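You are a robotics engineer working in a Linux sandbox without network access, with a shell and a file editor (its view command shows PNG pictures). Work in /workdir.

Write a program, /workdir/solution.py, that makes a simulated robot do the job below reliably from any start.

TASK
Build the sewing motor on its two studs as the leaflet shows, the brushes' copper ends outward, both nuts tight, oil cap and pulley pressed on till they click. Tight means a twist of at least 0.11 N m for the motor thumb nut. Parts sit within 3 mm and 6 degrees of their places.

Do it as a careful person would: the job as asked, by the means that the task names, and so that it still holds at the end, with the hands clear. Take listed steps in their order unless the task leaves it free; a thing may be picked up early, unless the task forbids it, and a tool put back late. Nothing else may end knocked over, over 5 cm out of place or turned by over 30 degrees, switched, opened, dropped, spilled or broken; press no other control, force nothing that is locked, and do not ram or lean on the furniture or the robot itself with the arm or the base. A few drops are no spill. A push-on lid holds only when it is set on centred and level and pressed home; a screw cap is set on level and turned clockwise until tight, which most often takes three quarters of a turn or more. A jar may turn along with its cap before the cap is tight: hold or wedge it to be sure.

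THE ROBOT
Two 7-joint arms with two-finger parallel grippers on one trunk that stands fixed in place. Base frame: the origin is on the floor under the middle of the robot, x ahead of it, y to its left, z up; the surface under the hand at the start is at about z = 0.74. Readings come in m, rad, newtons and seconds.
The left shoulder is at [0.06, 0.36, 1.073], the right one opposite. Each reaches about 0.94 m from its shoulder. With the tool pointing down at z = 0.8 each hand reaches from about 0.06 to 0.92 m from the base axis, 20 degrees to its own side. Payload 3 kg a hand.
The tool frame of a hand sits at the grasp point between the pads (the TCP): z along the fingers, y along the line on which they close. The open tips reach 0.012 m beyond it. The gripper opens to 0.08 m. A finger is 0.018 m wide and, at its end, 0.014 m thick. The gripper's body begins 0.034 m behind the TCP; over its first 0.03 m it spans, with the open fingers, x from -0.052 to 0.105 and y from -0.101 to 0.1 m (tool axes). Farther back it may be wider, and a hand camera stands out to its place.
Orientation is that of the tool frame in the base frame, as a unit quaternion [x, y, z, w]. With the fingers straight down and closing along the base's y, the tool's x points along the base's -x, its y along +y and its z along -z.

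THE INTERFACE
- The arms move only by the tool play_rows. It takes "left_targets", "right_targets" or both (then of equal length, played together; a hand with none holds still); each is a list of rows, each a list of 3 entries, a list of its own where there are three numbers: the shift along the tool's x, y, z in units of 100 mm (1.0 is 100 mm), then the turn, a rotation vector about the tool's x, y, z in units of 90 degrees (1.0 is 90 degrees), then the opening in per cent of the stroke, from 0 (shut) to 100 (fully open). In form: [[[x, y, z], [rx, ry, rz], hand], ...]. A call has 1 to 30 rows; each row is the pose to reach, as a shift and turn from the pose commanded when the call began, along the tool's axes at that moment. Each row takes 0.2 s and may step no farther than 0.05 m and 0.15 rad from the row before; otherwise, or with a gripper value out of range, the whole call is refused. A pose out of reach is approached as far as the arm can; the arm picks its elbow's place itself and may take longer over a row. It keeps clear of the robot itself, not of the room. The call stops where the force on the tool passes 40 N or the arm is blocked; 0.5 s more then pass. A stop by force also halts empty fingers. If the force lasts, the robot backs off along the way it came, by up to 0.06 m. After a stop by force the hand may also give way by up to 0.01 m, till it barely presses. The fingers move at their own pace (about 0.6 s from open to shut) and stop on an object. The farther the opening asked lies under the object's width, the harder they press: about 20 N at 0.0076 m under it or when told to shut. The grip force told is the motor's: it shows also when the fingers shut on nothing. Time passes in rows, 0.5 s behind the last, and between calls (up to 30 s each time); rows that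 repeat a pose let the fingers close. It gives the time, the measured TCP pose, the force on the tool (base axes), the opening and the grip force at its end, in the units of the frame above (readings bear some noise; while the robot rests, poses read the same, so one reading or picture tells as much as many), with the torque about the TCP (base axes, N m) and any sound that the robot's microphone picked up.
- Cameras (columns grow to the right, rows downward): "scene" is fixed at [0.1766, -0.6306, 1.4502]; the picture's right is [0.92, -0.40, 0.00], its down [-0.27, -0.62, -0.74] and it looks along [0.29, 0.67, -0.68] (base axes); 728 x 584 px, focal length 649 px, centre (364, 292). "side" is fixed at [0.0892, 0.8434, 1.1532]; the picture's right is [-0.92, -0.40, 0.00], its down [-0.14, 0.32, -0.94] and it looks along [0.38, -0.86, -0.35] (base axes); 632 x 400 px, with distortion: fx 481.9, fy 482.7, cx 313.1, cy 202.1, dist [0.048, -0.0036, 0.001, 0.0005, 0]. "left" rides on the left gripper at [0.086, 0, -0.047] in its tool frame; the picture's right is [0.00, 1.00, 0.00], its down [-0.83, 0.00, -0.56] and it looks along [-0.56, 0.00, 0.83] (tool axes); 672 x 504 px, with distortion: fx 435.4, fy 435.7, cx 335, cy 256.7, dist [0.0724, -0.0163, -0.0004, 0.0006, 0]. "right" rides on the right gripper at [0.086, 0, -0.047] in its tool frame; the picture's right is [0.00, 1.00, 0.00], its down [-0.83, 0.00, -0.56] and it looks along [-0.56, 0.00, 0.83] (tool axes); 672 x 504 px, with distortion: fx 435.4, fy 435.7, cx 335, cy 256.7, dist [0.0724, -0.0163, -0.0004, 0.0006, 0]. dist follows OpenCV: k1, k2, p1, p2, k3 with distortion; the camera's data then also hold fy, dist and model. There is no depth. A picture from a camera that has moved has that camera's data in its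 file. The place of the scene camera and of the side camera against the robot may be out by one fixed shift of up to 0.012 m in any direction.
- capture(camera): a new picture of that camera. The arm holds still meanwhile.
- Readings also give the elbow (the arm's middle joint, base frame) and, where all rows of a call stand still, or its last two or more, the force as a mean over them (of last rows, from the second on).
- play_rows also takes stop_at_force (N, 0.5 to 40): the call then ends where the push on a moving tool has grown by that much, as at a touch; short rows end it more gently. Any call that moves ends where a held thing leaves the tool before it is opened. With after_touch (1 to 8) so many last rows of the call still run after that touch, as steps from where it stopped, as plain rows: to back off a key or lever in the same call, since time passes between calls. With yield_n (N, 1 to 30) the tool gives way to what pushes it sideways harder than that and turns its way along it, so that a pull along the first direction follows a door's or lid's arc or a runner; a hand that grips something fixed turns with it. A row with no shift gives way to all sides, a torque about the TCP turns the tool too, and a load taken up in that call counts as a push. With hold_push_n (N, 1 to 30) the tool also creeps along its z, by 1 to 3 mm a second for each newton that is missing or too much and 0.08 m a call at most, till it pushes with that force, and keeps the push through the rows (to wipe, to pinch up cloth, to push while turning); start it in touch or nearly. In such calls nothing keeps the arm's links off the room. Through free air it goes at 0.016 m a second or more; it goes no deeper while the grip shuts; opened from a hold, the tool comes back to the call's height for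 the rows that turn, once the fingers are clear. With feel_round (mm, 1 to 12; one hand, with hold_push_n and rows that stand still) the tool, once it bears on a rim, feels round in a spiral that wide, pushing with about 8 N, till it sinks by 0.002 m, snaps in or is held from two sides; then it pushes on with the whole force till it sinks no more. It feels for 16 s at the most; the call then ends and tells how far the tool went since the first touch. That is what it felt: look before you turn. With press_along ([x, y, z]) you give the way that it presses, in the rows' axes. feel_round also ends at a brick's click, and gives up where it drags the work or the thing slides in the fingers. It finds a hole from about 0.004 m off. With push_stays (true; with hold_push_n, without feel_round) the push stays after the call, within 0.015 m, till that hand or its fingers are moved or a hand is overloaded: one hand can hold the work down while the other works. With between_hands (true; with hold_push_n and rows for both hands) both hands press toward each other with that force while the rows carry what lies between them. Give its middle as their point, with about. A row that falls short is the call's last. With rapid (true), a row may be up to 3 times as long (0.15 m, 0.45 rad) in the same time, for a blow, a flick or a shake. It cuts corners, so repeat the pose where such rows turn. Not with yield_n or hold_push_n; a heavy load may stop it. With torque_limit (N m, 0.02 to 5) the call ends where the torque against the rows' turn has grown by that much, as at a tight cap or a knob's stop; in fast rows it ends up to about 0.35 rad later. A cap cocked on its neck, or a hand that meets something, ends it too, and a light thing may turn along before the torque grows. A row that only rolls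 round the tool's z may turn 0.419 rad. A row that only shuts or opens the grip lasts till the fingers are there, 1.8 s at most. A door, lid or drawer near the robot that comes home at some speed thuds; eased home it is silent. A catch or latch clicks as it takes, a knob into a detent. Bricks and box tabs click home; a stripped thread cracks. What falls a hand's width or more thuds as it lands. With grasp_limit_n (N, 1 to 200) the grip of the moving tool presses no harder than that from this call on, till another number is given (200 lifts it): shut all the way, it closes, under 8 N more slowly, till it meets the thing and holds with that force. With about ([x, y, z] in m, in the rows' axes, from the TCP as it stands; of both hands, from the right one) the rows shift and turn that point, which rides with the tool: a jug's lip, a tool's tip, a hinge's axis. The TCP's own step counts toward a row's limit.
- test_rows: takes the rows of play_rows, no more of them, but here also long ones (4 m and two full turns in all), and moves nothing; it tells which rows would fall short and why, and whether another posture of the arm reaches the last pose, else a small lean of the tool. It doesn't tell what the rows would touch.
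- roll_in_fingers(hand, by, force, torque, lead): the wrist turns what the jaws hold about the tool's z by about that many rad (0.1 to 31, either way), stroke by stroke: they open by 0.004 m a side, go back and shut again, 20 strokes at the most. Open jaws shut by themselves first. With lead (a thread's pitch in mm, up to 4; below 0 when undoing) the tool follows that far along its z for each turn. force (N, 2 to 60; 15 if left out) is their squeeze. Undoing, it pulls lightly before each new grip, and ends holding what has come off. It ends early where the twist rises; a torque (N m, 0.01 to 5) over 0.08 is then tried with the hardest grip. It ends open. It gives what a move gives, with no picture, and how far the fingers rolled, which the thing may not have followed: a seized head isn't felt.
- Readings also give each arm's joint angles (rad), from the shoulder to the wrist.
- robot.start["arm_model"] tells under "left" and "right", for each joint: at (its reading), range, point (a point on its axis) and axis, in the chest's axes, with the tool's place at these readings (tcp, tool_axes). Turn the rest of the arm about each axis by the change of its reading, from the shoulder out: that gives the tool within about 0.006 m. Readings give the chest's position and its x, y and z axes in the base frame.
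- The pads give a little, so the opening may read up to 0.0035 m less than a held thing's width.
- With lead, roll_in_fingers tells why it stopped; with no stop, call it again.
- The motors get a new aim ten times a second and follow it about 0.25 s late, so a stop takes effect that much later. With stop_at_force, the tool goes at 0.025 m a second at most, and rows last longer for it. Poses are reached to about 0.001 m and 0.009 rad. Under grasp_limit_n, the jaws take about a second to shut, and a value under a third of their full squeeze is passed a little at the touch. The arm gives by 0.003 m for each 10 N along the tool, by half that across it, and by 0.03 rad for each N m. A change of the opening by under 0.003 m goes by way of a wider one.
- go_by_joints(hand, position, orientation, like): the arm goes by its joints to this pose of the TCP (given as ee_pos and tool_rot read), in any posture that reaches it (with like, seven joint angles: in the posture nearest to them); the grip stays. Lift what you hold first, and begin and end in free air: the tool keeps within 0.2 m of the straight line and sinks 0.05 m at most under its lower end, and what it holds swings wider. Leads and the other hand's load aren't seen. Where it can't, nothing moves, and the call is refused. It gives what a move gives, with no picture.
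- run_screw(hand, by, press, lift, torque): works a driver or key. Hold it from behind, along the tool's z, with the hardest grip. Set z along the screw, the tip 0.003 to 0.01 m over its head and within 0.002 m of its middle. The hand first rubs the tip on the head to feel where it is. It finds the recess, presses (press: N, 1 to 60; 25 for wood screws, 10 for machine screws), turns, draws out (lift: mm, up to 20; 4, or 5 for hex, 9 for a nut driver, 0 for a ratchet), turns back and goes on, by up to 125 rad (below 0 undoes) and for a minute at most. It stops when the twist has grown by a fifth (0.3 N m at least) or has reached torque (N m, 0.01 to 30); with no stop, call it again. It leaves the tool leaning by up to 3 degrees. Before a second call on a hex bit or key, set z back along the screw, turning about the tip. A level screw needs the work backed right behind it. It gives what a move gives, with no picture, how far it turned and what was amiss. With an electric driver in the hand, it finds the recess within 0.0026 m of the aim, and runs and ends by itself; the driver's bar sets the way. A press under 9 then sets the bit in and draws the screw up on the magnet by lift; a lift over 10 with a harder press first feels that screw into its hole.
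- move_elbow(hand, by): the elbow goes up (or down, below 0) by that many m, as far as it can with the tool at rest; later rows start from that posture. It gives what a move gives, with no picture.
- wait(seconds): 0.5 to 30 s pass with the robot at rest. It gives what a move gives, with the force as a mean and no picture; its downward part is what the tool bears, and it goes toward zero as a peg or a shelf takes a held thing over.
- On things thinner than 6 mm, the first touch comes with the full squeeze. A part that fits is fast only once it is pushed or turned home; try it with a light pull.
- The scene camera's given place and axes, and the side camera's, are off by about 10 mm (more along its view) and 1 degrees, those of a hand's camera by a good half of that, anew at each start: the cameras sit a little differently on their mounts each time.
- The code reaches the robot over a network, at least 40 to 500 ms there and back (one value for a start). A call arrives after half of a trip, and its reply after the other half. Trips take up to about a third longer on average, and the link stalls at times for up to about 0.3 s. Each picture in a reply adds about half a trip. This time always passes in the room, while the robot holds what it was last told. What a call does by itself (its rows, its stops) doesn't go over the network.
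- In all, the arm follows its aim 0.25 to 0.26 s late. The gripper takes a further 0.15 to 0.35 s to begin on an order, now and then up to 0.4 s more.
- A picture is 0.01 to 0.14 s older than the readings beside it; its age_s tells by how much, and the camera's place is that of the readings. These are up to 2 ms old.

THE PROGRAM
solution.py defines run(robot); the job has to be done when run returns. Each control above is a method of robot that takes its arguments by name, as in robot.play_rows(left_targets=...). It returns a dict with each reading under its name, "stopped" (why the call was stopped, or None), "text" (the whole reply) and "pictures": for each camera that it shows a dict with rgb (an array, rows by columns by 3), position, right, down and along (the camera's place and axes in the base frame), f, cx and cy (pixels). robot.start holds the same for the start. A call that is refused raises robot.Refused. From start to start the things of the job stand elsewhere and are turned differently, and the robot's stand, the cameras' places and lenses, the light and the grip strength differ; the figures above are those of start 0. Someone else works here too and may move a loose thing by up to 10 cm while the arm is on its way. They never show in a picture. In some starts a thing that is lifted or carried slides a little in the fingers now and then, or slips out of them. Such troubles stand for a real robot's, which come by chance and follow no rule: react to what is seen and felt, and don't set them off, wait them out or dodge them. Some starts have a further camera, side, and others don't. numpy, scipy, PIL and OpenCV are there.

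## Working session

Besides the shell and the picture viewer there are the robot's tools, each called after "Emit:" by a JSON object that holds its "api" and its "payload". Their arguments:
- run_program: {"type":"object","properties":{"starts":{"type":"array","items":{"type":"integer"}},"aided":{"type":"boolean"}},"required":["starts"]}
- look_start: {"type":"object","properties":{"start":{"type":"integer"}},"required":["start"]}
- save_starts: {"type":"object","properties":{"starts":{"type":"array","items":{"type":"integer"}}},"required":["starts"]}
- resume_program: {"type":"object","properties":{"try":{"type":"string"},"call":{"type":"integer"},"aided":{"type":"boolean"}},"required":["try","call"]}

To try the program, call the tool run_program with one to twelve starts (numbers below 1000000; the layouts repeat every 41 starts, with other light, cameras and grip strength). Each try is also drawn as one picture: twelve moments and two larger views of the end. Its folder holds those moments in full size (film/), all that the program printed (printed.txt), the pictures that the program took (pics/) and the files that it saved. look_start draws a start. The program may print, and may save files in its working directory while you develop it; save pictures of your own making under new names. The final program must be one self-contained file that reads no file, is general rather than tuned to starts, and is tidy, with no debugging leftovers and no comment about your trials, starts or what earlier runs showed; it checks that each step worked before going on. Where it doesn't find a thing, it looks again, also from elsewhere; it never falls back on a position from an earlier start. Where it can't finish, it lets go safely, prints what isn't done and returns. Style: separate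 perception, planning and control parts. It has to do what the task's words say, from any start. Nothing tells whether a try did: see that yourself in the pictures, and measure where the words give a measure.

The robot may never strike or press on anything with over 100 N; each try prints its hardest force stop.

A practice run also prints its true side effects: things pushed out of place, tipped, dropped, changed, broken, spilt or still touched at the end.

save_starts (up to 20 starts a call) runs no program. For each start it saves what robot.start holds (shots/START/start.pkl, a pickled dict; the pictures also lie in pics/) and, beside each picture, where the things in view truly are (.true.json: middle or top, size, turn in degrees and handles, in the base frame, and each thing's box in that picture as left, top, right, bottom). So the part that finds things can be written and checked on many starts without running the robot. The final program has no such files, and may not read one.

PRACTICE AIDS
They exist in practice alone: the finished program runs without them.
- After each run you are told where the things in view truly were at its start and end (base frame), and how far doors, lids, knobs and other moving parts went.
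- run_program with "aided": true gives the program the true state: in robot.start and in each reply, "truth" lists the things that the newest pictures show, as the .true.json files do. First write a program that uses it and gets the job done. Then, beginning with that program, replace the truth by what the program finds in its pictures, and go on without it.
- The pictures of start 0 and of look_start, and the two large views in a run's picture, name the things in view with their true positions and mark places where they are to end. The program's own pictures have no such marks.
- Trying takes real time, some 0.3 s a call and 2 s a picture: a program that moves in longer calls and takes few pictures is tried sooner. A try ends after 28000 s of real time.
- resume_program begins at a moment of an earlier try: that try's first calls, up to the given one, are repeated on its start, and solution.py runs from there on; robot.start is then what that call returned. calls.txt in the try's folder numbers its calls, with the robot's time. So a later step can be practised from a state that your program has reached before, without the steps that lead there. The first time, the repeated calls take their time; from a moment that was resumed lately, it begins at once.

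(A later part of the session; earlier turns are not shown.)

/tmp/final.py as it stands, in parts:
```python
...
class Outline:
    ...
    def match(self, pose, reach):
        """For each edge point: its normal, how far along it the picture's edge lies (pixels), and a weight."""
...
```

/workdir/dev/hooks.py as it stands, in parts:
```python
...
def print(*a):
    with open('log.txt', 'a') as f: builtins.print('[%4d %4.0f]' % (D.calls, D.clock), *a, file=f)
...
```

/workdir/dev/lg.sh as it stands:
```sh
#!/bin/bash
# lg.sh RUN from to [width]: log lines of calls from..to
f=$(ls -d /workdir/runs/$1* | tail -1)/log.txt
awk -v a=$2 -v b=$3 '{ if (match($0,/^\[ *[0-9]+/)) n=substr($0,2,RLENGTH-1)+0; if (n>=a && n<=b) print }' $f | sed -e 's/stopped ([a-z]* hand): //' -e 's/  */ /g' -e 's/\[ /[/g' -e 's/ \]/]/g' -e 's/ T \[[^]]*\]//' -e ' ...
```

```bash
cd /workdir; for s in 141 143 151 160; do echo "== $s"; grep -E "true |END|Not done|is built" runs/029_start$s/log.txt | cut -c1-130; done
```

```text
== 141
[ 829 1544] The motor is built.
[ 829 1544] END real 3000 cpu 127
[ 833 1544]   true folded blue shorts [-720.6   91.4   -5. ] tilt 0 yaw 180
[ 833 1544]   true folded red t-shirt [714.5  88.9  -2. ] tilt 0 yaw 180
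[ 833 1544]   true folded blue shorts [-712.5   77.5   11. ] tilt 0 yaw -179
== 143
[ 848 1596] The motor is built.
[ 848 1596] END real 3284 cpu 126
[ 852 1596]   true folded blue shorts [-683.6 -312.2   -5. ] tilt 0 yaw -154
[ 852 1596]   true folded blue shorts [-670.2 -321.1   11. ] tilt 0 yaw -153
[ 852 1596]   true folded red t-shirt [596.3 325.6  19. ] tilt 0 yaw -152
[ 852 1596]   true brush plate [ 0.4  1.6 50. ] tilt 0 yaw 180
[ 852 1596]   true carbon brush [ 0.8 18.6 51. ] tilt 0 yaw -0
[ 852 1596]   true lower end shield [ 0.9  0.7 73. ] tilt 0 yaw -0
[ 852 1596]   true field stack [-0.   0.2 82. ] tilt 0 yaw -0
[ 852 1596]   true cooling fan [  0.4   1.6 109. ] tilt 0 yaw -134
[ 852 1596]   true upper end shield [  0.4   1.6 112. ] tilt 0 yaw 180
[ 852 1596]   true stud sleeve [ 26.8   0.4 130. ] tilt 0 yaw -120
[ 852 1596]   true oil cap [  0.9   0.7 130. ] tilt 0 yaw 154
[ 852 1596]   true motor thumb nut [-26.    0.5 142. ] tilt 0 yaw 104
[ 852 1596]   true motor thumb nut [ 26.8   0.4 142. ] tilt 0 yaw -146
[ 852 1596]   true belt pulley [  0.4   1.6 145. ] tilt 0 yaw -122
== 151
[ 954 1666] The motor is built.
[ 954 1666] END real 3550 cpu 129
[ 958 1666]   true folded red t-shirt [673.4 212.4  19. ] tilt 0 yaw -170
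[ 958 1666]   true brush plate [-0.4  1.1 50. ] tilt 0 yaw -180
[ 958 1666]   true carbon brush [-0.  17.4 51. ] tilt 0 yaw 0
[ 958 1666]   true lower end shield [ 0.6  1.2 73. ] tilt 0 yaw -180
[ 958 1666]   true field stack [-0.3  0.1 82. ] tilt 0 yaw 179
[ 958 1666]   true armature [-0.4  1.1 88. ] tilt 0 yaw 130
[ 958 1666]   true cooling fan [ -0.4   1.1 109. ] tilt 0 yaw -61
[ 958 1666]   true upper end shield [ -0.3   0.1 112. ] tilt 0 yaw -1
[ 958 1666]   true stud sleeve [-25.7   1.  130. ] tilt 0 yaw -145
[ 958 1666]   true stud sleeve [ 27.    0.5 130. ] tilt 0 yaw -147
[ 958 1666]   true oil cap [ -0.3   0.1 130. ] tilt 0 yaw 22
[ 958 1666]   true motor thumb nut [-25.7   1.  142. ] tilt 0 yaw -26
[ 958 1666]   true motor thumb nut [ 27.    0.5 142. ] tilt 0 yaw -22
[ 958 1666]   true belt pulley [ -0.4   1.1 145. ] tilt 0 yaw -12
== 160
[1111 1930] The motor is built.
[1111 1930] END real 3497 cpu 143
[1115 1930]   true folded blue shorts [-677.3 -184.8   -5. ] tilt 0 yaw -172
[1115 1930]   true folded red t-shirt [742.9  21.3  -2. ] tilt 0 yaw -172
[1115 1930]   true folded blue shorts [-666.3 -197.2   11. ] tilt 0 yaw -171
```

```bash
cd /workdir; for s in 141 143 151 160; do echo "== $s"; grep -E "~ limit" runs/029_start$s/log.txt | sed -e 's/  */ /g' | cut -c1-150 | head -14; done; grep -h -E "over 40|passed|40 N|force on the tool" runs/029_start*/log.txt | grep -v FORCE | cut -c1-200 | head -20
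```

```text
== 141
[ 641 1124] ~ limit 0.080 rows 10 stopped in row 8 ( w16.7 g26.9 T [ 0.01 0.03 -0.01] F [0.1 1. 0.6] [(np.float64(894.0), -34.0)]
[ 643 1129] ~ limit 0.080 rows 10 stopped in row 2 ( w17.2 g27.0 T [0. 0. 0.01] F [0. 0. 0.5] [(np.float64(894.0), -33.0)]
[ 645 1138] ~ limit 0.140 rows 20 stopped in row 14 w16.9 g27.1 T [-0.01 0. -0.08] F [-1.2 0.4 -0.1] [(np.float64(894.0), -51.0)]
[ 647 1143] ~ limit 0.140 rows 20 stopped in row 3 ( w16.9 g26.7 T [-0.06 0.03 -0.04] F [-0.2 1.8 0. ] [(np.float64(894.0), -54.0)]
[ 649 1148] ~ limit 0.140 rows 20 stopped in row 3 ( w16.9 g26.6 T [-0.06 0.02 -0.05] F [ 0. -0.3 0. ] [(np.float64(894.0), -55.0)]
[ 653 1156] ~ limit 0.150 rows 8 stopped in row 3 ( w17.0 g26.9 T [0.02 0.01 0.02] F [ 0.1 -0.4 -0.4] [(np.float64(894.0), -59.0)]
[ 655 1161] ~ limit 0.150 rows 8 stopped in row 2 ( w17.2 g27.5 T [-0.03 -0.04 -0.01] F [-1. -0.4 -0.4] [(np.float64(894.0), -60.0)]
[ 657 1166] ~ limit 0.180 rows 8 stopped in row 3 ( w16.9 g26.7 T [-0.02 0.03 0.1 ] F [ 0. -0.5 0.6] [(np.float64(894.0), -63.0)]
[ 659 1174] ~ limit 0.220 rows 8 ran w16.9 g26.7 T [0.01 0.04 0.07] F [-7.4 -1.7 5.5] [(np.float64(894.0), -65.0)]
[ 661 1180] ~ limit 0.300 rows 5 ran w16.4 g27.2 T [ 0.03 -0.02 0.08] F [-3.4 4.1 2.3] [(np.float64(894.0), -68.0)]
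[ 663 1186] ~ limit 0.500 rows 5 ran w16.7 g26.6 T [0.03 0.01 0.06] F [-5.2 3.2 0.9] [(np.float64(894.0), -69.0)]
[ 745 1382] ~ limit 0.080 rows 10 stopped in row 6 ( w16.8 g26.8 T [ 0.02 0.04 -0.02] F [-0.2 1.3 0.7] [(np.float64(894.0), 29.0)]
[ 747 1387] ~ limit 0.080 rows 10 stopped in row 3 ( w16.8 g26.6 T [-0.01 -0.03 0.02] F [-0.6 -0.2 -0.3] [(np.float64(894.0), 24.0)]
[ 749 1397] ~ limit 0.140 rows 20 ran w17.0 g27.8 T [-0.01 0.04 0.1 ] F [0.1 0.2 3.2] [(np.float64(894.0), -2.0)]
== 143
[ 692 1225] ~ limit 0.080 rows 10 stopped in row 7 ( w16.9 g31.8 T [-0.01 -0.03 0.03] F [ 0.2 -0.2 0.3] stops so far: 1, the hardest at 40 N [(np.floa
[ 694 1230] ~ limit 0.080 rows 10 stopped in row 3 ( w17.1 g32.0 T [-0.05 0.02 0.05] F [ 0.5 0.5 -0.8] stops so far: 1, the hardest at 40 N [(np.float
[ 696 1238] ~ limit 0.140 rows 20 stopped in row 12 w17.1 g31.9 T [-0.01 -0.02 -0.08] F [ 0.4 -0.5 -1.2] stops so far: 1, the hardest at 40 N [(np.flo
[ 698 1245] ~ limit 0.140 rows 20 stopped in row 6 ( w17.0 g32.3 T [ 0. 0. -0.05] F [-0.1 -0.4 0.2] stops so far: 1, the hardest at 40 N [(np.float64(
[ 700 1251] ~ limit 0.140 rows 20 stopped in row 7 ( w17.0 g32.1 T [ 0.05 0. -0.02] F [ 0.7 -1.5 1.3] stops so far: 1, the hardest at 40 N [(np.float6
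[ 704 1259] ~ limit 0.150 rows 8 stopped in row 3 ( w16.8 g31.9 T [-0.01 0.03 -0.08] F [-0.2 0.7 1.6] stops so far: 1, the hardest at 40 N [(np.float6
[ 706 1264] ~ limit 0.150 rows 8 stopped in row 3 ( w16.7 g32.1 T [-0.04 0.05 0.03] F [ 0.8 -1.1 0.3] stops so far: 1, the hardest at 40 N [(np.float6
[ 708 1270] ~ limit 0.180 rows 8 stopped in row 5 ( w17.1 g32.4 T [-0.02 -0.07 -0.03] F [ 0.5 -2.8 0.8] stops so far: 1, the hardest at 40 N [(np.floa
[ 710 1277] ~ limit 0.220 rows 8 ran w16.8 g31.5 T [-0.06 0. 0.01] F [-1.1 -2. 0. ] stops so far: 1, the hardest at 40 N [(np.float64(894.0), -75.0)]
[ 712 1283] ~ limit 0.300 rows 5 ran w16.9 g32.1 T [0.09 0.02 0.09] F [ 2.4 -2.1 1.4] stops so far: 1, the hardest at 40 N [(np.float64(894.0), -80.0)
[ 714 1288] ~ limit 0.500 rows 5 ran w17.0 g32.0 T [-0.02 0.07 0.1 ] F [-1.2 -1.2 3.4] stops so far: 1, the hardest at 40 N [(np.float64(894.0), -83.0
[ 790 1476] ~ limit 0.080 rows 10 stopped in row 5 ( w16.6 g31.9 T [0.02 0.01 0.02] F [-0.5 -0.2 0.2] stops so far: 1, the hardest at 40 N [(np.float6
[ 792 1481] ~ limit 0.080 rows 10 stopped in row 3 ( w16.4 g31.5 T [ 0.01 0.01 -0.03] F [-0.2 -1.3 0.4] stops so far: 1, the hardest at 40 N [(np.floa
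[ 794 1491] ~ limit 0.140 rows 20 stopped in row 17 w16.6 g32.0 T [ 0.05 -0.01 -0.08] F [0.5 0.4 0.3] stops so far: 1, the hardest at 40 N [(np.float6
== 151
[ 793 1301] ~ limit 0.080 rows 10 stopped in row 8 ( w17.1 g31.1 T [ 0.04 0.02 -0.02] F [ 0.8 -0.6 1.2] [(np.float64(894.0), 102.0)]
[ 795 1306] ~ limit 0.080 rows 10 stopped in row 2 ( w17.0 g31.0 T [0. 0.01 0.01] F [ 0.7 1.6 -0.2] [(np.float64(894.0), 101.0)]
[ 797 1313] ~ limit 0.140 rows 20 stopped in row 9 ( w17.0 g31.0 T [ 0.01 0.01 -0.03] F [ 1.3 0.7 -0.4] [(np.float64(894.0), 87.0)]
[ 799 1320] ~ limit 0.140 rows 20 stopped in row 10 w16.4 g31.2 T [-0.01 -0.07 0.09] F [-0.2 0.3 0.3] [(np.float64(894.0), 84.0)]
[ 801 1328] ~ limit 0.140 rows 20 stopped in row 11 w16.7 g31.3 T [ 0.05 -0.02 -0.07] F [0. 0.9 0.6] [(np.float64(894.0), 82.0)]
[ 805 1338] ~ limit 0.150 rows 8 ran w16.6 g31.3 T [0. 0.04 0.05] F [-3.6 0.4 3.7] [(np.float64(894.0), 78.0)]
[ 807 1345] ~ limit 0.150 rows 8 stopped in row 6 ( w16.8 g30.8 T [-0.01 0.04 -0.01] F [-1.5 -0.4 1.3] [(np.float64(894.0), 71.0)]
[ 809 1352] ~ limit 0.180 rows 8 ran w16.2 g31.1 T [0.03 0. 0.02] F [ 0.6 0.1 -0.4] [(np.float64(894.0), 69.0)]
[ 811 1357] ~ limit 0.220 rows 8 stopped in row 3 ( w17.0 g31.7 T [-0.05 0.09 0.03] F [-0.7 -0.3 0.1] [(np.float64(894.0), 66.0)]
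[ 813 1363] ~ limit 0.300 rows 5 ran w17.2 g31.2 T [0.1 0.05 0.08] F [-4.5 6.3 0.9] [(np.float64(894.0), 61.0)]
[ 815 1369] ~ limit 0.500 rows 5 ran w16.6 g31.0 T [-0.03 -0.03 0.05] F [-3. 3.3 0.4] [(np.float64(894.0), 60.0)]
[ 897 1558] ~ limit 0.080 rows 10 stopped in row 6 ( w16.6 g31.0 T [-0.01 0.06 -0.02] F [ 0.4 0.8 -0.1] [(np.float64(894.0), 104.0)]
[ 899 1563] ~ limit 0.080 rows 10 stopped in row 3 ( w16.6 g30.9 T [-0.02 0.05 -0.02] F [-0.4 0.2 -0.6] [(np.float64(894.0), 97.0)]
[ 901 1572] ~ limit 0.140 rows 20 stopped in row 14 w16.9 g31.1 T [ 0.06 -0.05 -0.05] F [ 0.8 -0.3 -0.3] [(np.float64(894.0), 77.0)]
== 160
[ 949 1558] ~ limit 0.080 rows 10 stopped in row 5 ( w17.0 g24.6 T [ 0.02 0.01 -0.03] F [-0.2 -0.5 0. ] stops so far: 1, the hardest at 40 N [(np.floa
[ 951 1563] ~ limit 0.080 rows 10 stopped in row 2 ( w17.0 g24.0 T [ 0. 0.02 -0.01] F [ 0.1 -1.2 -0.1] stops so far: 1, the hardest at 40 N [(np.float
[ 953 1569] ~ limit 0.140 rows 20 stopped in row 8 ( w17.1 g24.0 T [ 0.01 0.01 -0.07] F [ 0. -0.9 0.3] stops so far: 1, the hardest at 40 N [(np.float
[ 955 1576] ~ limit 0.140 rows 20 stopped in row 8 ( w17.0 g23.6 T [ 0.01 -0.04 -0.07] F [ 0.9 -0.9 0.1] stops so far: 1, the hardest at 40 N [(np.flo
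[ 957 1587] ~ limit 0.140 rows 20 ran w17.0 g24.6 T [ 0.02 -0.02 0.03] F [1.3 1.1 4.6] stops so far: 1, the hardest at 40 N [(np.float64(894.0), -119.
[ 961 1596] ~ limit 0.150 rows 8 stopped in row 5 ( w17.4 g23.9 T [-0.01 -0.01 -0.03] F [ 1.4 -0.3 0.9] stops so far: 1, the hardest at 40 N [(np.floa
[ 963 1600] ~ limit 0.150 rows 8 stopped in row 3 ( w17.2 g23.6 T [-0.03 0.07 0.02] F [0.2 1.7 0.7] stops so far: 1, the hardest at 40 N [(np.float64(
[ 965 1605] ~ limit 0.180 rows 8 stopped in row 3 ( w17.1 g23.8 T [0.02 0. 0.06] F [-1.6 1.1 0.9] stops so far: 1, the hardest at 40 N [(np.float64(89
[ 967 1613] ~ limit 0.220 rows 8 ran w16.9 g24.9 T [-0.04 -0.07 0.04] F [2. 2. 1.6] stops so far: 1, the hardest at 40 N [(np.float64(894.0), -123.0)]
[ 969 1619] ~ limit 0.300 rows 5 ran w17.1 g24.3 T [-0.06 0. 0.06] F [-0.8 0.2 1.1] stops so far: 1, the hardest at 40 N [(np.float64(894.0), -126.0)]
[ 971 1624] ~ limit 0.500 rows 5 ran w16.9 g24.6 T [-0.01 0.02 0.06] F [-0.4 -0.3 1.5] stops so far: 1, the hardest at 40 N [(np.float64(894.0), -128.
[1052 1806] ~ limit 0.080 rows 10 stopped in row 7 ( w16.9 g23.9 T [-0.06 -0.02 0. ] F [0.5 0.9 0. ] stops so far: 1, the hardest at 40 N [(np.float64
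[1054 1811] ~ limit 0.080 rows 10 stopped in row 2 ( w17.0 g24.6 T [ 0.01 0.01 -0.02] F [ 0.6 0.5 -0.1] stops so far: 1, the hardest at 40 N [(np.floa
[1056 1820] ~ limit 0.140 rows 20 stopped in row 15 w16.9 g24.3 T [ 0.04 -0.05 -0.02] F [ 1.4 -0.6 1.2] stops so far: 1, the hardest at 40 N [(np.floa
[ 123  197] lower wick: the right arm didn't get there (stopped in row 3 (right hand): the force on the tool changed by as much as was asked; the commanded pose now lies on the row's line, as far alon
[ 174  263] lower wick: the right arm didn't get there (stopped in row 3 (right hand): the force on the tool changed by as much as was asked; the commanded pose now lies on the row's line, as far alon
[ 218  320] lower wick: the right arm didn't get there (stopped in row 3 (right hand): the force on the tool changed by as much as was asked; the commanded pose now lies on the row's line, as far alon
[ 126  214] lower bush: the right arm didn't get there (stopped in row 4 (right hand): the force on the tool changed by as much as was asked; the commanded pose now lies on the row's line, as far alon
[ 151  251] lower bush: the right arm didn't get there (stopped in row 4 (right hand): the force on the tool changed by as much as was asked; the commanded pose now lies on the row's line, as far alon
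[ 180  291] lower bush: the right arm didn't get there (stopped in row 4 (right hand): the force on the tool changed by as much as was asked; the commanded pose now lies on the row's line, as far alon
[ 207  331] lower bush: the right arm didn't get there (stopped in row 4 (right hand): the force on the tool changed by as much as was asked; the commanded pose now lies on the row's line, as far alon
[ 234  369] lower bush: the right arm didn't get there (stopped in row 4 (right hand): the force on the tool changed by as much as was asked; the commanded pose now lies on the row's line, as far alon
[ 260  405] lower bush: the right arm didn't get there (stopped in row 4 (right hand): the force on the tool changed by as much as was asked; the commanded pose now lies on the row's line, as far alon
[ 202  303] lower wick: the left arm didn't get there (stopped in row 3 (left hand): the force on the tool changed by as much as was asked; the commanded pose now lies on the row's line, as far along 
[ 229  337] lower wick: the left arm didn't get there (stopped in row 3 (left hand): the force on the tool changed by as much as was asked; the commanded pose now lies on the row's line, as far along 
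[ 259  374] lower wick: the left arm didn't get there (stopped in row 3 (left hand): the force on the tool changed by as much as was asked; the commanded pose now lies on the row's line, as far along 
[ 284  407] lower wick: the left arm didn't get there (stopped in row 3 (left hand): the force on the tool changed by as much as was asked; the commanded pose now lies on the row's line, as far along 
[ 316  447] lower wick: the left arm didn't get there (stopped in row 3 (left hand): the force on the tool changed by as much as was asked; the commanded pose now lies on the row's line, as far along 
[ 476  695] first brush: the left arm didn't get there (stopped in row 3 (left hand): the force on the tool changed by as much as was asked; the commanded pose now lies on the row's line, as far along
[ 510  755] first brush: the right arm didn't get there (stopped in row 3 (right hand): the force on the tool changed by as much as was asked; the commanded pose now lies on the row's line, as far alo
[ 617  887] first brush: the right arm didn't get there (stopped in row 3 (right hand): the force on the tool changed by as much as was asked; the commanded pose now lies on the row's line, as far alo
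[ 644  924] first brush: the right arm didn't get there (stopped in row 3 (right hand): the force on the tool changed by as much as was asked; the commanded pose now lies on the row's line, as far alo
[ 774 1084] first brush: the left arm didn't get there (stopped in row 3 (left hand): the force on the tool changed by as much as was asked; the commanded pose now lies on the row's line, as far along
[ 801 1120] first brush: the left arm didn't get there (stopped in row 3 (left hand): the force on the tool changed by as much as was asked; the commanded pose now lies on the row's line, as far along
```

```bash
cd /workdir; for s in 126 142 143 160; do echo "== $s"; n=$(grep -m1 "hardest at 40" runs/029_start$s/log.txt | sed -e 's/^\[ *//' -e 's/ .*//'); dev/lg.sh 029_start$s $((n-8)) $((n+6)) 200; done
```

```text
== 126
[953 1306] . z71.1 F [1. -0.3 2.4] stopped in row 2 (left hand): FORCE; lies on the row's line, as far along as th
[955 1308] . z70.9 F [-0.2 0.9 1.2] stopped in row 2 (left hand): FORCE; lies on the row's line, as far along as th
[957 1311] . z70.9 F [0.2 -0.3 2.4] stopped in row 3 (left hand): FORCE; lies on the row's line, as far along as th
[959 1313] . z71.0 F [-0.4 -1. -0.5] stopped in row 3 (left hand): FORCE; lies on the row's line, as far along as th
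[961 1315] . z66.8 F [0.1 -0.2 1.2] stopped in row 3 (left hand): the force on the tool passed its limit at 40 N
[962 1316] . z69.3 F [0.2 0.3 -0.2] stops so far: 1, the hardest at 40 N
[963 1318] . z66.7 F [0. -0.1 1.] stopped in row 2 (left hand): FORCE; lies on the row's line, as far along as th stops so far: 1, the hardest at 40 N
[964 1318] . z68.4 F [0.2 -0.1 -0.3] stops so far: 1, the hardest at 40 N
[965 1320] . z66.9 F [0.1 -0.1 0.8] stopped in row 2 (left hand): FORCE; lies on the row's line, as far along as th stops so far: 1, the hardest at 40 N
[966 1321] . z69.6 F [1.1 0.6 0.4] stops so far: 1, the hardest at 40 N
[967 1322] . z66.7 F [0.2 0.4 0.] stopped in row 2 (left hand): FORCE; lies on the row's line, as far along as th stops so far: 1, the hardest at 40 N
== 142
[192 376] REFUSED go_by_joints it found no way there; nothing moved {'position': array([0.47, -0.27, 0.86]), 'like': array([0.47, 0.08, -0.33, 2.65, 1.39, 0.57, -2.38]), 'orientation': array([-0.56, 0
[197 386] load m0.49 w14.5 truth-[-2.1 -6.6 1.2] tilt112
[199 391] . z15.1 F [0. -0.3 0.2] stopped in row 5 (right hand): the force on the tool passed its limit at 40 N
[200 392] . z15.1 F [0.5 -0.4 0.9] stops so far: 1, the hardest at 40 N
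[201 394] . z50.8 F [-0.6 -0.2 0.3] stops so far: 1, the hardest at 40 N
[201 394] == first brush real 653
[201 394] plan left carbon brush lean -12 head 110 c1.6 open+14 PUT lean -12 tilt 0 at [501.6 -88.9]
[202 397] . z107.6 F [-0.6 -0.3 -0.7] stops so far: 1, the hardest at 40 N
[203 401] . go_by_joints z378.0 F [0.4 -0.5 -0.2] stops so far: 1, the hardest at 40 N
[204 403] . z378.1 F [0. -0.3 0.9] stops so far: 1, the hardest at 40 N
[205 407] . go_by_joints z64.4 F [0.2 0.9 -0.2] stops so far: 1, the hardest at 40 N
== 143
[525 892] load m0.51 w26.9 truth-[-0.2 -0.7 0.7] tilt0
[525 892] miss(tool) [0.2 0.5] z186.2 pose-aim [0.4 -0.1 0.] base [386.2 72.4] 63.48 m0.55 F [0.1 0.07 0.14]
[529 899] load m0.53 w26.9 truth-[-0.9 -1.3 0.] tilt0
[529 899] miss(tool) [-1.6 -0.3] z147.9 pose-aim [2.1 -0. 0.9] base [386.4 72.2] 63.19 m0.58 F [0.08 -0.12 -0.01]
[530 901] settled in 1: left [0.2 0.2]
[531 903] . z138.1 F [-1. 0.9 1.4] stopped in row 3 (right hand): the force on the tool passed its limit at 40 N
[531 903] pushed True in 1 short -0.2 F [-1. 0.9 1.4]
[532 904] . z138.1 F [-0.8 0.4 -0.5] stops so far: 1, the hardest at 40 N
[533 906] . z182.7 F [-0.8 0.1 0.2] stops so far: 1, the hardest at 40 N
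[534 907] . wait z182.5 F [-0.5 -0.8 -0.6] stops so far: 1, the hardest at 40 N
[536 909] . z185.3 F [-0.2 0.3 0.2] stops so far: 1, the hardest at 40 N
[536 909] seated oil wick at [385.8 72.2 127.3] tilt 1 yaw 64 m0.72 truth-[-0.8 -0.2 0.7] tilt0 off [-0.3 0. -1.1]
[536 909] == oil cap real 1290
[536 909] plan left oil cap lean 0 head 16 c1.7 open+14 
[537 911] . z238.7 F [-0.2 0. -0.2] stops so far: 1, the hardest at 40 N
== 160
[235 399] seated brush plate at [279. 117.1 55.9] tilt 4 yaw 82 m0.62 truth-[0. -0.1 0.1] tilt4 off [0.1 0.6 6.]
[235 399] > press_down
[242 416] . z61.2 F [-0.1 0.1 0.1] stopped in row 26 (left hand): the force on the tool passed its limit at 40 N
[243 418] . z186.4 F [0.1 0.8 0.1] stops so far: 1, the hardest at 40 N
[244 421] . go_by_joints z181.1 F [-0.7 -0.5 0.1] stops so far: 1, the hardest at 40 N
[245 423] . z181.1 F [-0.7 -0.1 0.5] stops so far: 1, the hardest at 40 N
[246 424] . wait z378.4 F [-0.2 -0.6 0.5] stops so far: 1, the hardest at 40 N
[247 424] seated brush plate at [278.9 117.4 50.2] tilt 0 yaw 83 m0.62 truth-[0.1 -0.4 -0.2] tilt0 off [0.1 0.3 0.2]
[247 424] == first brush real 638
[247 424] plan right carbon brush lean -12 head -40 c6.1 open+5 PUT lean -12 tilt 0 at [502.2 -128.8]
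[248 429] . go_by_joints z378.1 F [0.1 1. 0.3] stops so far: 1, the hardest at 40 N
```

```bash
cd /workdir; for s in 127 142 128 155; do echo "== $s"; grep -vE "found|resight|gripped|load m|miss\(tool|settled|seated|pushed|    \. |plan |==|refresh|true " runs/029_start$s/log.txt | sed -e 's/  */ /g' | cut -c1-120 | head -60; done
```

```text
== 127
[ 83 175] > set_down
[ 107 209] lower bush: the bearing bush slipped out
[ 107 209] > look_near
[ 108 210] the right arm was stopped on its way (stopped (right hand): the held thing left the tool; the commanded pose 
[ 174 318] > press_down
[ 192 354] > press_down
[ 301 538] > set_down
[ 324 580] second brush: the carbon brush slipped out
[ 332 594] second brush: the second brush isn't in its place
[ 332 594] > look_near
[ 408 727] > set_down
[ 434 769] armature: the armature slipped out
[ 434 769] > look_near
[ 435 770] the left arm was stopped on its way (stopped (left hand): the held thing left the tool; the commanded pose is
[ 439 776] > look_everywhere
[ 472 846] > refute
[ 472 846] > look_near
[ 477 855] > uncover
[ 477 855] > look_everywhere
[ 502 894] armature: no way to take the armature
[ 502 894] > look_near
[ 505 909] armature: no way to take the armature
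[ 505 909] > look_near
[ 508 918] armature: no way to take the armature
[ 508 918] > look_near
[ 511 925] armature: no way to take the armature
[ 511 925] > look_near
[ 514 932] armature: no way to take the armature
[ 514 932] > look_near
[ 517 941] armature: no way to take the armature
[ 518 950] Not done: the lower wick doesn't seem to be home; the armature isn't fitted; the fan isn't fitted; the thrust
[ 518 950] END real 1224 cpu 131
== 142
[ 164 328] first brush: the fingers didn't get round the carbon brush
[ 165 330] > look_near
[ 181 357] > set_down
[ 215 422] > set_down
[ 239 462] first brush: the first brush has slid in the fingers
[ 239 462] > set_down
[ 295 565] > set_down
[ 328 625] > set_down
[ 415 781] > set_down
[ 417 787] armature: the armature slipped out
[ 417 787] > look_near
[ 434 817] > set_down
[ 456 856] > set_down
[ 485 906] armature: the armature slipped out
[ 486 907] the left arm was stopped on its way (stopped (left hand): the held thing left the tool; the commanded pose is
[ 493 922] armature: the armature isn't in its place
[ 493 922] > look_near
[ 523 989] > set_down
[ 549 1031] > set_down
[ 573 1073] armature: the armature slipped out
[ 573 1073] > look_near
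[ 574 1075] the right arm was stopped on its way (stopped (right hand): the held thing left the tool; the commanded pose
[ 579 1084] armature: no way to take the armature
[ 579 1084] > look_near
[ 585 1105] > look_everywhere
[ 610 1155] > uncover
[ 610 1155] > look_everywhere
[ 641 1224] > refute
[ 641 1224] > look_near
[ 650 1242] > refute
[ 650 1242] > look_near
[ 654 1251] > look_everywhere
[ 684 1312] > refute
[ 684 1312] > look_near
[ 696 1340] > refute
[ 696 1340] > look_near
[ 703 1354] > uncover
[ 714 1375] > set_down
[ 716 1380] armature: the upper shield slipped out
[ 716 1380] > look_near
[ 720 1386] > uncover
[ 720 1386] > uncover
[ 720 1386] > look_everywhere
[ 746 1440] Not done: the armature isn't fitted; the fan isn't fitted; the thrust washer isn't fitted; the upper shield 
[ 746 1440] END real 1904 cpu 182
== 128
[ 124 213] > set_down
[ 198 320] second brush: no clear way for the left arm
[ 198 320] > set_down
[ 198 320] second brush: no clear way for the left arm
[ 198 320] > set_down
[ 198 320] second brush: no clear way for the left arm
[ 198 320] > set_down
[ 198 320] second brush: no clear way for the left arm
[ 198 320] > set_down
[ 198 320] second brush: no clear way for the left arm
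[ 198 320] > set_down
[ 198 320] second brush: no clear way for the left arm
[ 198 320] > set_down
[ 198 320] no clear way for the left arm
[ 198 320] > set_down
[ 198 320] no clear way for the left arm
[ 198 320] > set_down
[ 198 320] no clear way for the left arm
[ 198 320] Not done: the second brush isn't fitted; the field stack isn't fitted; the armature isn't fitted; the fan isn
[ 198 320] END real 577 cpu 60
== 155
[ 111 234] lower wick: the left arm didn't get there (stopped in row 3 (left hand): the force on the tool changed by as 
[ 112 237] > set_down
[ 190 365] > set_down
[ 246 464] second brush: the fingers didn't get round the carbon brush
[ 247 466] > look_near
[ 259 487] second brush: the fingers didn't get round the carbon brush
[ 260 488] > look_near
[ 272 508] second brush: the fingers didn't get round the carbon brush
[ 273 510] > look_near
[ 284 529] second brush: the fingers didn't get round the carbon brush
[ 285 530] > look_near
[ 297 552] second brush: the fingers didn't get round the carbon brush
[ 298 554] > look_near
[ 310 575] second brush: the fingers didn't get round the carbon brush
[ 313 581] Not done: the second brush isn't fitted; the field stack isn't fitted; the armature isn't fitted; the fan isn
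[ 313 581] END real 822 cpu 63
```

```bash
cd /workdir; dev/lg.sh 029_start127 392 510 190 | grep -v "^\[[0-9 ]*\] \. go_by" | head -70
```

```text
[394 700] seated field stack at [479.1 72.4 81.5] tilt 0 yaw 144 m0.55 truth-[-0.1 0.6 0.5] tilt0 off [-0.3 0.3 -0.3]
[394 700] == armature real 955
[394 700] plan right armature lean -29 head -124 c4.9 open+14 PUT lean 61 tilt 0 at [464.9 345.2]
[401 716] resight armature at [412.5 405.8 16.9] tilt 90 yaw 56 m0.60 truth-[0.5 0.2 0.1] tilt90 moved [-0.2 0.3 0.]
[407 725] gripped w33.3 in hand [-43.5 0.1 28.9] vs [-44.3 0.1 29.3] m0.59 grip 26.9 truth-[1. 1. 0.1] tilt90
[408 727] > set_down
[410 728] REFUSED go_by_joints it found no way there; nothing moved {'position': array([0.46, 0.34, 0.93]), 'like': array([0.94, 0.78, 0.11, 1.46, 1.7 , 0.43, 1.07]), 'orientation': array([0
[415 736] load m0.75 w33.3 truth-[-0.6 0. -0.5] tilt0
[417 740] . z55.5 F [0.2 0.5 -0.8] stopped in row 5 (right hand): FORCE; lies on the row's line, as far along as t
[417 740] pushed True in 1 short 1.6 F [0.2 0.5 -0.8]
[419 743] == armature real 1004
[419 743] plan left armature lean 0 head 180 c0.8 open+14 
[426 758] resight armature at [465.6 345.8 63.] tilt 0 yaw 0 m0.61 truth-[0.4 0.2 -0.] tilt0 moved [0.7 0.6 0.]
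[430 764] settled in 1: left [-0.2 -0.1]
[433 767] gripped w6.0 in hand [0.3 0. 110.5] vs [0.4 -0. 110.5] m0.58 grip 26.7 truth-[0.3 0.1 -0.] tilt0
[434 769] armature: the armature slipped out
[434 769] > look_near
[435 770] the left arm was stopped on its way (the held thing left the tool; the commanded pose is now the measured one)
[439 776] refresh 1 views: [('upper shield', np.float64(0.56)), ('oil cap', np.float64(0.66)), ('pulley', np.float64(0.66)), ('thumb nut', np.float64(0.64)), ('thumb nut', np.float64(0.48)),
[439 776] > look_everywhere
[465 820] refresh 8 views: [('upper shield', np.float64(0.56)), ('oil cap', np.float64(0.66)), ('pulley', np.float64(0.66)), ('thumb nut', np.float64(0.64)), ('thumb nut', np.float64(0.48)),
[465 820] == armature real 1088
[465 820] plan left armature lean -29 head 90 c4.7 open+14 PUT lean 61 tilt 0 at [464.9 345.2]
[472 846] resight None moved 
[472 846] > refute
[472 846] > look_near
[477 855] refresh 1 views: [('upper shield', np.float64(0.56)), ('oil cap', np.float64(0.66)), ('pulley', np.float64(0.66)), ('thumb nut', np.float64(0.64)), ('thumb nut', np.float64(0.48)),
[477 855] > uncover
[477 855] > look_everywhere
[502 894] refresh 8 views: [('upper shield', np.float64(0.56)), ('oil cap', np.float64(0.66)), ('pulley', np.float64(0.66)), ('thumb nut', np.float64(0.64)), ('thumb nut', np.float64(0.48)),
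[502 894] == armature real 1155
[502 894] armature: no way to take the armature
[502 894] > look_near
[505 909] refresh 1 views: [('upper shield', np.float64(0.56)), ('oil cap', np.float64(0.66)), ('pulley', np.float64(0.66)), ('thumb nut', np.float64(0.64)), ('thumb nut', np.float64(0.48)),
[505 909] == armature real 1169
[505 909] armature: no way to take the armature
[505 909] > look_near
[508 918] refresh 1 views: [('upper shield', np.float64(0.56)), ('oil cap', np.float64(0.66)), ('pulley', np.float64(0.66)), ('thumb nut', np.float64(0.64)), ('thumb nut', np.float64(0.48)),
[508 918] == armature real 1180
[508 918] armature: no way to take the armature
[508 918] > look_near
```

```bash
cd /workdir; dev/lg.sh 029_start142 398 720 200 | grep -v "stops so far: 1, the hardest at 40 N$" | head -90; grep -h "hardest at 40 N." runs/029_start142/log.txt | grep -v "^.*FORCE" | head -0; grep -h "heard" runs/029_start142/log.txt runs/029_start127/log.txt | cut -c1-220
```

```text
[399 753] pushed True in 9 short 1.5 F [-0.4 0.1 -3.2]
[404 760] seated field stack at [386.9 67.6 82.3] tilt 0 yaw 70 m0.63 truth-[0.1 0.4 -0.3] tilt0 off [-0.4 0.1 0.5]
[404 760] == armature real 1076
[404 760] plan left armature lean -20 head -28 c5.1 open+14 PUT lean 70 tilt 0 at [464.5 295.4]
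[408 769] resight armature at [351.8 374.9 16.9] tilt 90 yaw 153 m0.61 truth-[0.2 0.1 0.1] tilt90 moved [0.8 0.3 0.]
[414 779] gripped w33.5 in hand [-47.6 -0.1 21.7] vs [-47.6 -0.5 21.7] m0.40 grip 33.0 truth-[0.4 0.4 0.1] tilt90
[415 781] > set_down
[417 787] armature: the armature slipped out
[417 787] > look_near
[421 794] refresh 1 views: [('upper shield', np.float64(0.64)), ('oil cap', np.float64(0.66)), ('bearing bush', np.float64(0.6)), ('thumb nut', np.float64(0.55)), ('thumb nut', np.float64(0.55)), ('pu
[421 794] == armature real 1111
[421 794] plan left armature lean 15 head -151 c0.9 open+14 PUT lean 15 tilt 90 at [469.4 242.7]
[425 802] resight armature at [424.2 388.6 16.9] tilt 90 yaw 31 m0.56 truth-[-0.2 0.4 0.1] tilt90 moved [-0.3 0.4 0.]
[430 810] settled in 2: left [0.3 -0.2]
[433 814] gripped w33.2 in hand [49.5 0. 16.7] vs [49.5 -0.4 16.7] m0.39 grip 33.1 truth-[-0.1 0. 0.1] tilt90
[434 817] > set_down
[439 823] load m0.37 w33.2 truth-[0. -0.1 -0.4] tilt90
[443 831] == armature real 1151
[443 831] plan left armature lean -12 head -31 c4.4 open+14 PUT lean 78 tilt 0 at [464.5 295.4]
[448 842] resight armature at [521.8 211. 16.9] tilt 90 yaw 149 m0.67 truth-[-0.8 0. 0.1] tilt90 moved [0.2 -0.2 0.]
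[452 851] settled in 1: left [-0.3 0.5]
[455 854] gripped w33.6 in hand [-50.2 0.2 14.3] vs [-50.1 0.3 14.3] m0.42 grip 32.9 truth-[-0.7 -0.1 0.1] tilt90
[456 856] > set_down
[458 858] REFUSED go_by_joints it found no way there; nothing moved {'position': array([0.47, 0.29, 0.93]), 'like': array([0.6 , 0.53, -0.13, 1.96, -0.56, 1.89, -0.4]), 'orientation': array([0.39, 0.6
[463 868] load m0.69 w33.6 SLID [0.5 -0.2 -0.5] 0.2 deg truth-[-0.3 0.1 -0.8] tilt0
[465 873] pushed True in 1 short 1.5 F [-0.1 0.2 0.]
[467 876] == armature real 1205
[467 876] plan left armature lean 0 head 150 c0.8 open+14 
[473 885] resight armature at [464.4 295.9 63.] tilt 1 yaw 0 m0.66 truth-[-0.4 0.1 -0.] tilt0 moved [-0.1 0.5 0.]
[473 885] == armature real 1215
[473 885] plan left armature lean 1 head 149 c0.4 open+14 
[476 890] resight armature at [464.5 295.8 63.1] tilt 1 yaw 0 m0.70 truth-[-0.5 0.2 -0.1] tilt0 moved [0.1 -0.1 0.]
[482 899] gripped w5.9 in hand [-0.9 -0. 111.9] vs [-0.6 -0.1 111.9] m0.65 grip 32.9 truth-[-0.8 0.3 -0.1] tilt0
[485 906] armature: the armature slipped out
[486 907] the left arm was stopped on its way (the held thing left the tool; the commanded pose is now the measured one)
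[490 913] seated armature at [386.4 68.2 121.7] tilt 3 yaw 70 m0.11 truth-[156.6 6.8 -105.7] tilt92 off [-3.4 -0.3 33.8]
[493 922] seated armature at [386.3 68.2 88.2] tilt 0 yaw 70 m0.06 truth-[156.7 6.8 -72.2] tilt92 off [-0.2 -0.5 0.2]
[493 922] armature: the armature isn't in its place
[493 922] > look_near
[496 930] refresh 1 views: [('upper shield', np.float64(0.64)), ('oil cap', np.float64(0.66)), ('bearing bush', np.float64(0.6)), ('thumb nut', np.float64(0.55)), ('thumb nut', np.float64(0.55)), ('pu
[496 930] == armature real 1278
[496 930] plan right armature lean 20 head 88 c7.9 open+9 SKEW PUT lean 20 tilt 90 at [405.1 -357.7]
[503 950] resight armature at [542.8 74.5 16.9] tilt 90 yaw 85 m0.58 truth-[0.2 0.5 -0.9] tilt92 moved [1.5 0. 0.]
[503 950] == armature real 1299
[503 950] plan right armature lean 20 head 55 c9.1 open+14 SKEW PUT lean 20 tilt 90 at [435.8 -369.6]
[509 962] resight armature at [543.1 74.3 16.9] tilt 90 yaw 85 m0.50 truth-[-0.1 0.7 -0.9] tilt92 moved [0.3 -0.1 0.]
[509 962] == armature real 1314
[509 962] plan right armature lean -14 head -92 c9.7 open+14 SKEW PUT lean -14 tilt 90 at [446.9 -248.1]
[513 973] resight armature at [542.4 72.8 16.9] tilt 90 yaw 85 m0.62 truth-[0.6 2.2 -0.9] tilt92 moved [-0.7 -1.5 0.]
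[519 984] settled in 3: left [-0.4 0.3]
[522 987] gripped w5.8 in hand [-108. 1. 31.] vs [-108. 1. 31.] m0.13 grip 33.1 truth-[0.6 2.2 -0.9] tilt91
[523 989] > set_down
[528 997] load m0.61 w5.7 SLID [5.3 -0.2 3.3] 5.3 deg truth-[1.3 6. -2.] tilt84
[531 1002] load m0.62 w5.7 truth-[1.2 6.3 -1.3] tilt90
[535 1009] == armature real 1385
[535 1009] plan right armature lean -29 head -95 c3.6 open+14 PUT lean 61 tilt 0 at [464.5 295.4]
[539 1014] resight armature at [441.6 -303.9 16.9] tilt 90 yaw 84 m0.66 truth-[0.4 1.9 -0.9] tilt92 moved [-0. 5. 0.]
[545 1025] settled in 3: left [-0.8 0.3]
[548 1029] gripped w33.3 in hand [-44.2 0. 28.1] vs [-45. 0.3 28.6] m0.31 grip 33.1 truth-[0.4 2.8 -0.9] tilt91
[549 1031] > set_down
[554 1040] load m0.69 w33.3 SLID [-1.1 -0. 0.8] 1.6 deg truth-[0.1 -0.2 -2.] tilt2
[556 1045] pushed True in 1 short 0.5 F [0.5 1.5 2.3]
[558 1049] == armature real 1451
[558 1049] plan right armature lean 0 head -60 c1.2 open+14 
[563 1057] resight armature at [464.7 295.6 63.1] tilt 1 yaw 0 m0.68 truth-[0.3 -0.6 -0.1] tilt0 moved [0.2 0.3 0.]
[563 1057] == armature real 1462
[563 1057] plan right armature lean 1 head -62 c0.8 open+14 
[566 1061] resight armature at [464.5 295.6 63.1] tilt 1 yaw 0 m0.68 truth-[0.5 -0.6 -0.1] tilt0 moved [-0.2 -0.1 -0.]
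[572 1071] gripped w6.2 in hand [0.2 -0.1 110.1] vs [0.1 0.2 110.1] m0.68 grip 33.0 truth-[0.1 -0.6 -0.1] tilt0
[573 1073] armature: the armature slipped out
[573 1073] > look_near
[574 1075] the right arm was stopped on its way (the held thing left the tool; the commanded pose is now the measured one)
[579 1084] refresh 1 views: [('upper shield', np.float64(0.64)), ('oil cap', np.float64(0.66)), ('bearing bush', np.float64(0.6)), ('thumb nut', np.float64(0.55)), ('thumb nut', np.float64(0.55)), ('p
[579 1084] == armature real 1507
[579 1084] armature: no way to take the armature
[579 1084] > look_near
[585 1105] refresh 1 views: [('upper shield', np.float64(0.64)), ('oil cap', np.float64(0.66)), ('bearing bush', np.float64(0.6)), ('thumb nut', np.float64(0.55)), ('thumb nut', np.float64(0.55)), ('p
[585 1105] > look_everywhere
[610 1155] refresh 8 views: [('upper shield', np.float64(0.64)), ('oil cap', np.float64(0.66)), ('bearing bush', np.float64(0.6)), ('thumb nut', np.float64(0.55)), ('thumb nut', np.float64(0.55)), ('p
[610 1155] > uncover
[610 1155] > look_everywhere
[635 1205] refresh 8 views: [('upper shield', np.float64(0.64)), ('oil cap', np.float64(0.66)), ('bearing bush', np.float64(0.6)), ('thumb nut', np.float64(0.55)), ('thumb nut', np.float64(0.55)), ('p
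[635 1205] == armature real 1636
[635 1205] plan right armature lean -20 head 90 c10.0 open+14 PUT lean 65 tilt 0 at [464.5 295.4]
[641 1224] resight None moved 
[641 1224] > refute
[641 1224] > look_near
[646 1234] refresh 1 views: [('upper shield', np.float64(0.64)), ('oil cap', np.float64(0.66)), ('bearing bush', np.float64(0.6)), ('thumb nut', np.float64(0.55)), ('thumb nut', np.float64(0.55)), ('p
[646 1234] == armature real 1664
[646 1234] plan right armature lean -12 head 90 c15.8 open+14 PUT lean 78 tilt 0 at [464.5 295.4]
[ 417  787]     . go_by_joints z164.1 F [ 0.4  0.5 -0.8] T [ 0.01  0.   -0.01] stopped (left hand): the held thing left the tool; the commanded pose is now the measured one heard: thud stops so far: 1, the hardest at 40 
[ 716 1380]     . go_by_joints z107.8 F [ 0.6  0.2 -0.1] T [ 0.   -0.02  0.  ] stopped (right hand): the held thing left the tool; the commanded pose is now the measured one heard: thud stops so far: 1, the hardest at 40
[ 324  580]     . go_by_joints z188.2 F [0.6 1.3 0.4] T [ 0.03 -0.02  0.  ] stopped (left hand): the held thing left the tool; the commanded pose is now the measured one heard: thud
```

```bash
cd /workdir; cat > dev/t30.py <<'E'
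import re,sys,glob
for f in sorted(glob.glob('runs/%s*/log.txt'%(sys.argv[1] if len(sys.argv)>1 else ''))):
    grips=0; out=[]; tg=None; ng=None; tag=''
    for l in open(f):
        m=re.match(r'\[ *(\d+) +(\d+)\]',l)
        if not m: continue
        n,t=int(m[1]),int(m[2])
        if 'gripped' in l: grips+=1; tg=t; ng=n; seen=False
        if '==' in l: tag=l.split('==')[1].split('real')[0].strip()
        if 'slipped out' in l: out.append('%s SLIP #%d +%dc +%ds'%(tag,grips,n-ng,t-tg))
        s=re.search(r'SLID (\[.*?\]) (\S+) deg',l)
        if s:
            v=[float(x) for x in s[1][1:-1].split()]
            if max(map(abs,v))>1.9 or float(s[2])>3: out.append('%s slid #%d %s %s'%(tag,grips,v,s[2]))
    if grips>3: print(f.split('/')[1],grips,'grips:',' | '.join(out))
E
python dev/t30.py; grep true runs/029_start127/log.txt runs/029_start142/log.txt | grep -i -E "arma|wick" | cut -c1-150
```

```text
029_start124 10 grips: lower wick slid #3 [-2.5, -0.2, 1.9] 2.3 | second brush slid #9 [-3.9, -0.0, 2.8] 14.5 | second brush slid #9 [2.7, -0.0, -2.1] 14.2 | second brush SLIP #10 +3c +5s
029_start125 7 grips: 
029_start126 22 grips: first brush slid #15 [-0.5, -0.0, -0.3] 3.3
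029_start127 12 grips: lower bush slid #1 [3.7, 0.0, -1.9] 0.6 | lower bush SLIP #2 +1c +2s | second brush SLIP #8 +3c +9s | armature SLIP #12 +1c +2s
029_start128 6 grips: 
029_start141 21 grips: 
029_start142 19 grips: first brush slid #4 [2.5, 0.2, -2.2] 18.3 | first brush slid #4 [-10.7, 0.1, 7.2] 2.0 | first brush slid #6 [-5.6, 0.1, 3.5] 8.8 | second brush slid #8 [2.8, 0.3, -0.4] 13.3 | second brush slid #9 [4.1, 0.3, -2.3] 8.7 | armature SLIP #12 +3c +8s | armature SLIP #15 +3c +7s | armature slid #16 [5.3, -0.2, 3.3] 5.3 | armature SLIP #18 +1c +2s | armature SLIP #19 +3c +7s
029_start143 21 grips: 
029_start151 24 grips: 
029_start155 6 grips: 
029_start160 27 grips: 
runs/029_start127/log.txt:[ 522  950]   true felt oil wick [ 22.3 223.7   9. ] tilt 0 yaw 126
runs/029_start127/log.txt:[ 522  950]   true felt oil wick [ 0.9  0.9 35. ] tilt 0 yaw 112
runs/029_start127/log.txt:[ 522  950]   true armature [ 171.4 -212.7   63. ] tilt 0 yaw 49
runs/029_start142/log.txt:[ 750 1440]   true felt oil wick [-220.7  -20.4    9. ] tilt 0 yaw -160
runs/029_start142/log.txt:[ 750 1440]   true felt oil wick [-1.1 -1.1 35. ] tilt 0 yaw -166
runs/029_start142/log.txt:[ 750 1440]   true armature [229.6   8.4  64. ] tilt 11 yaw 165
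```

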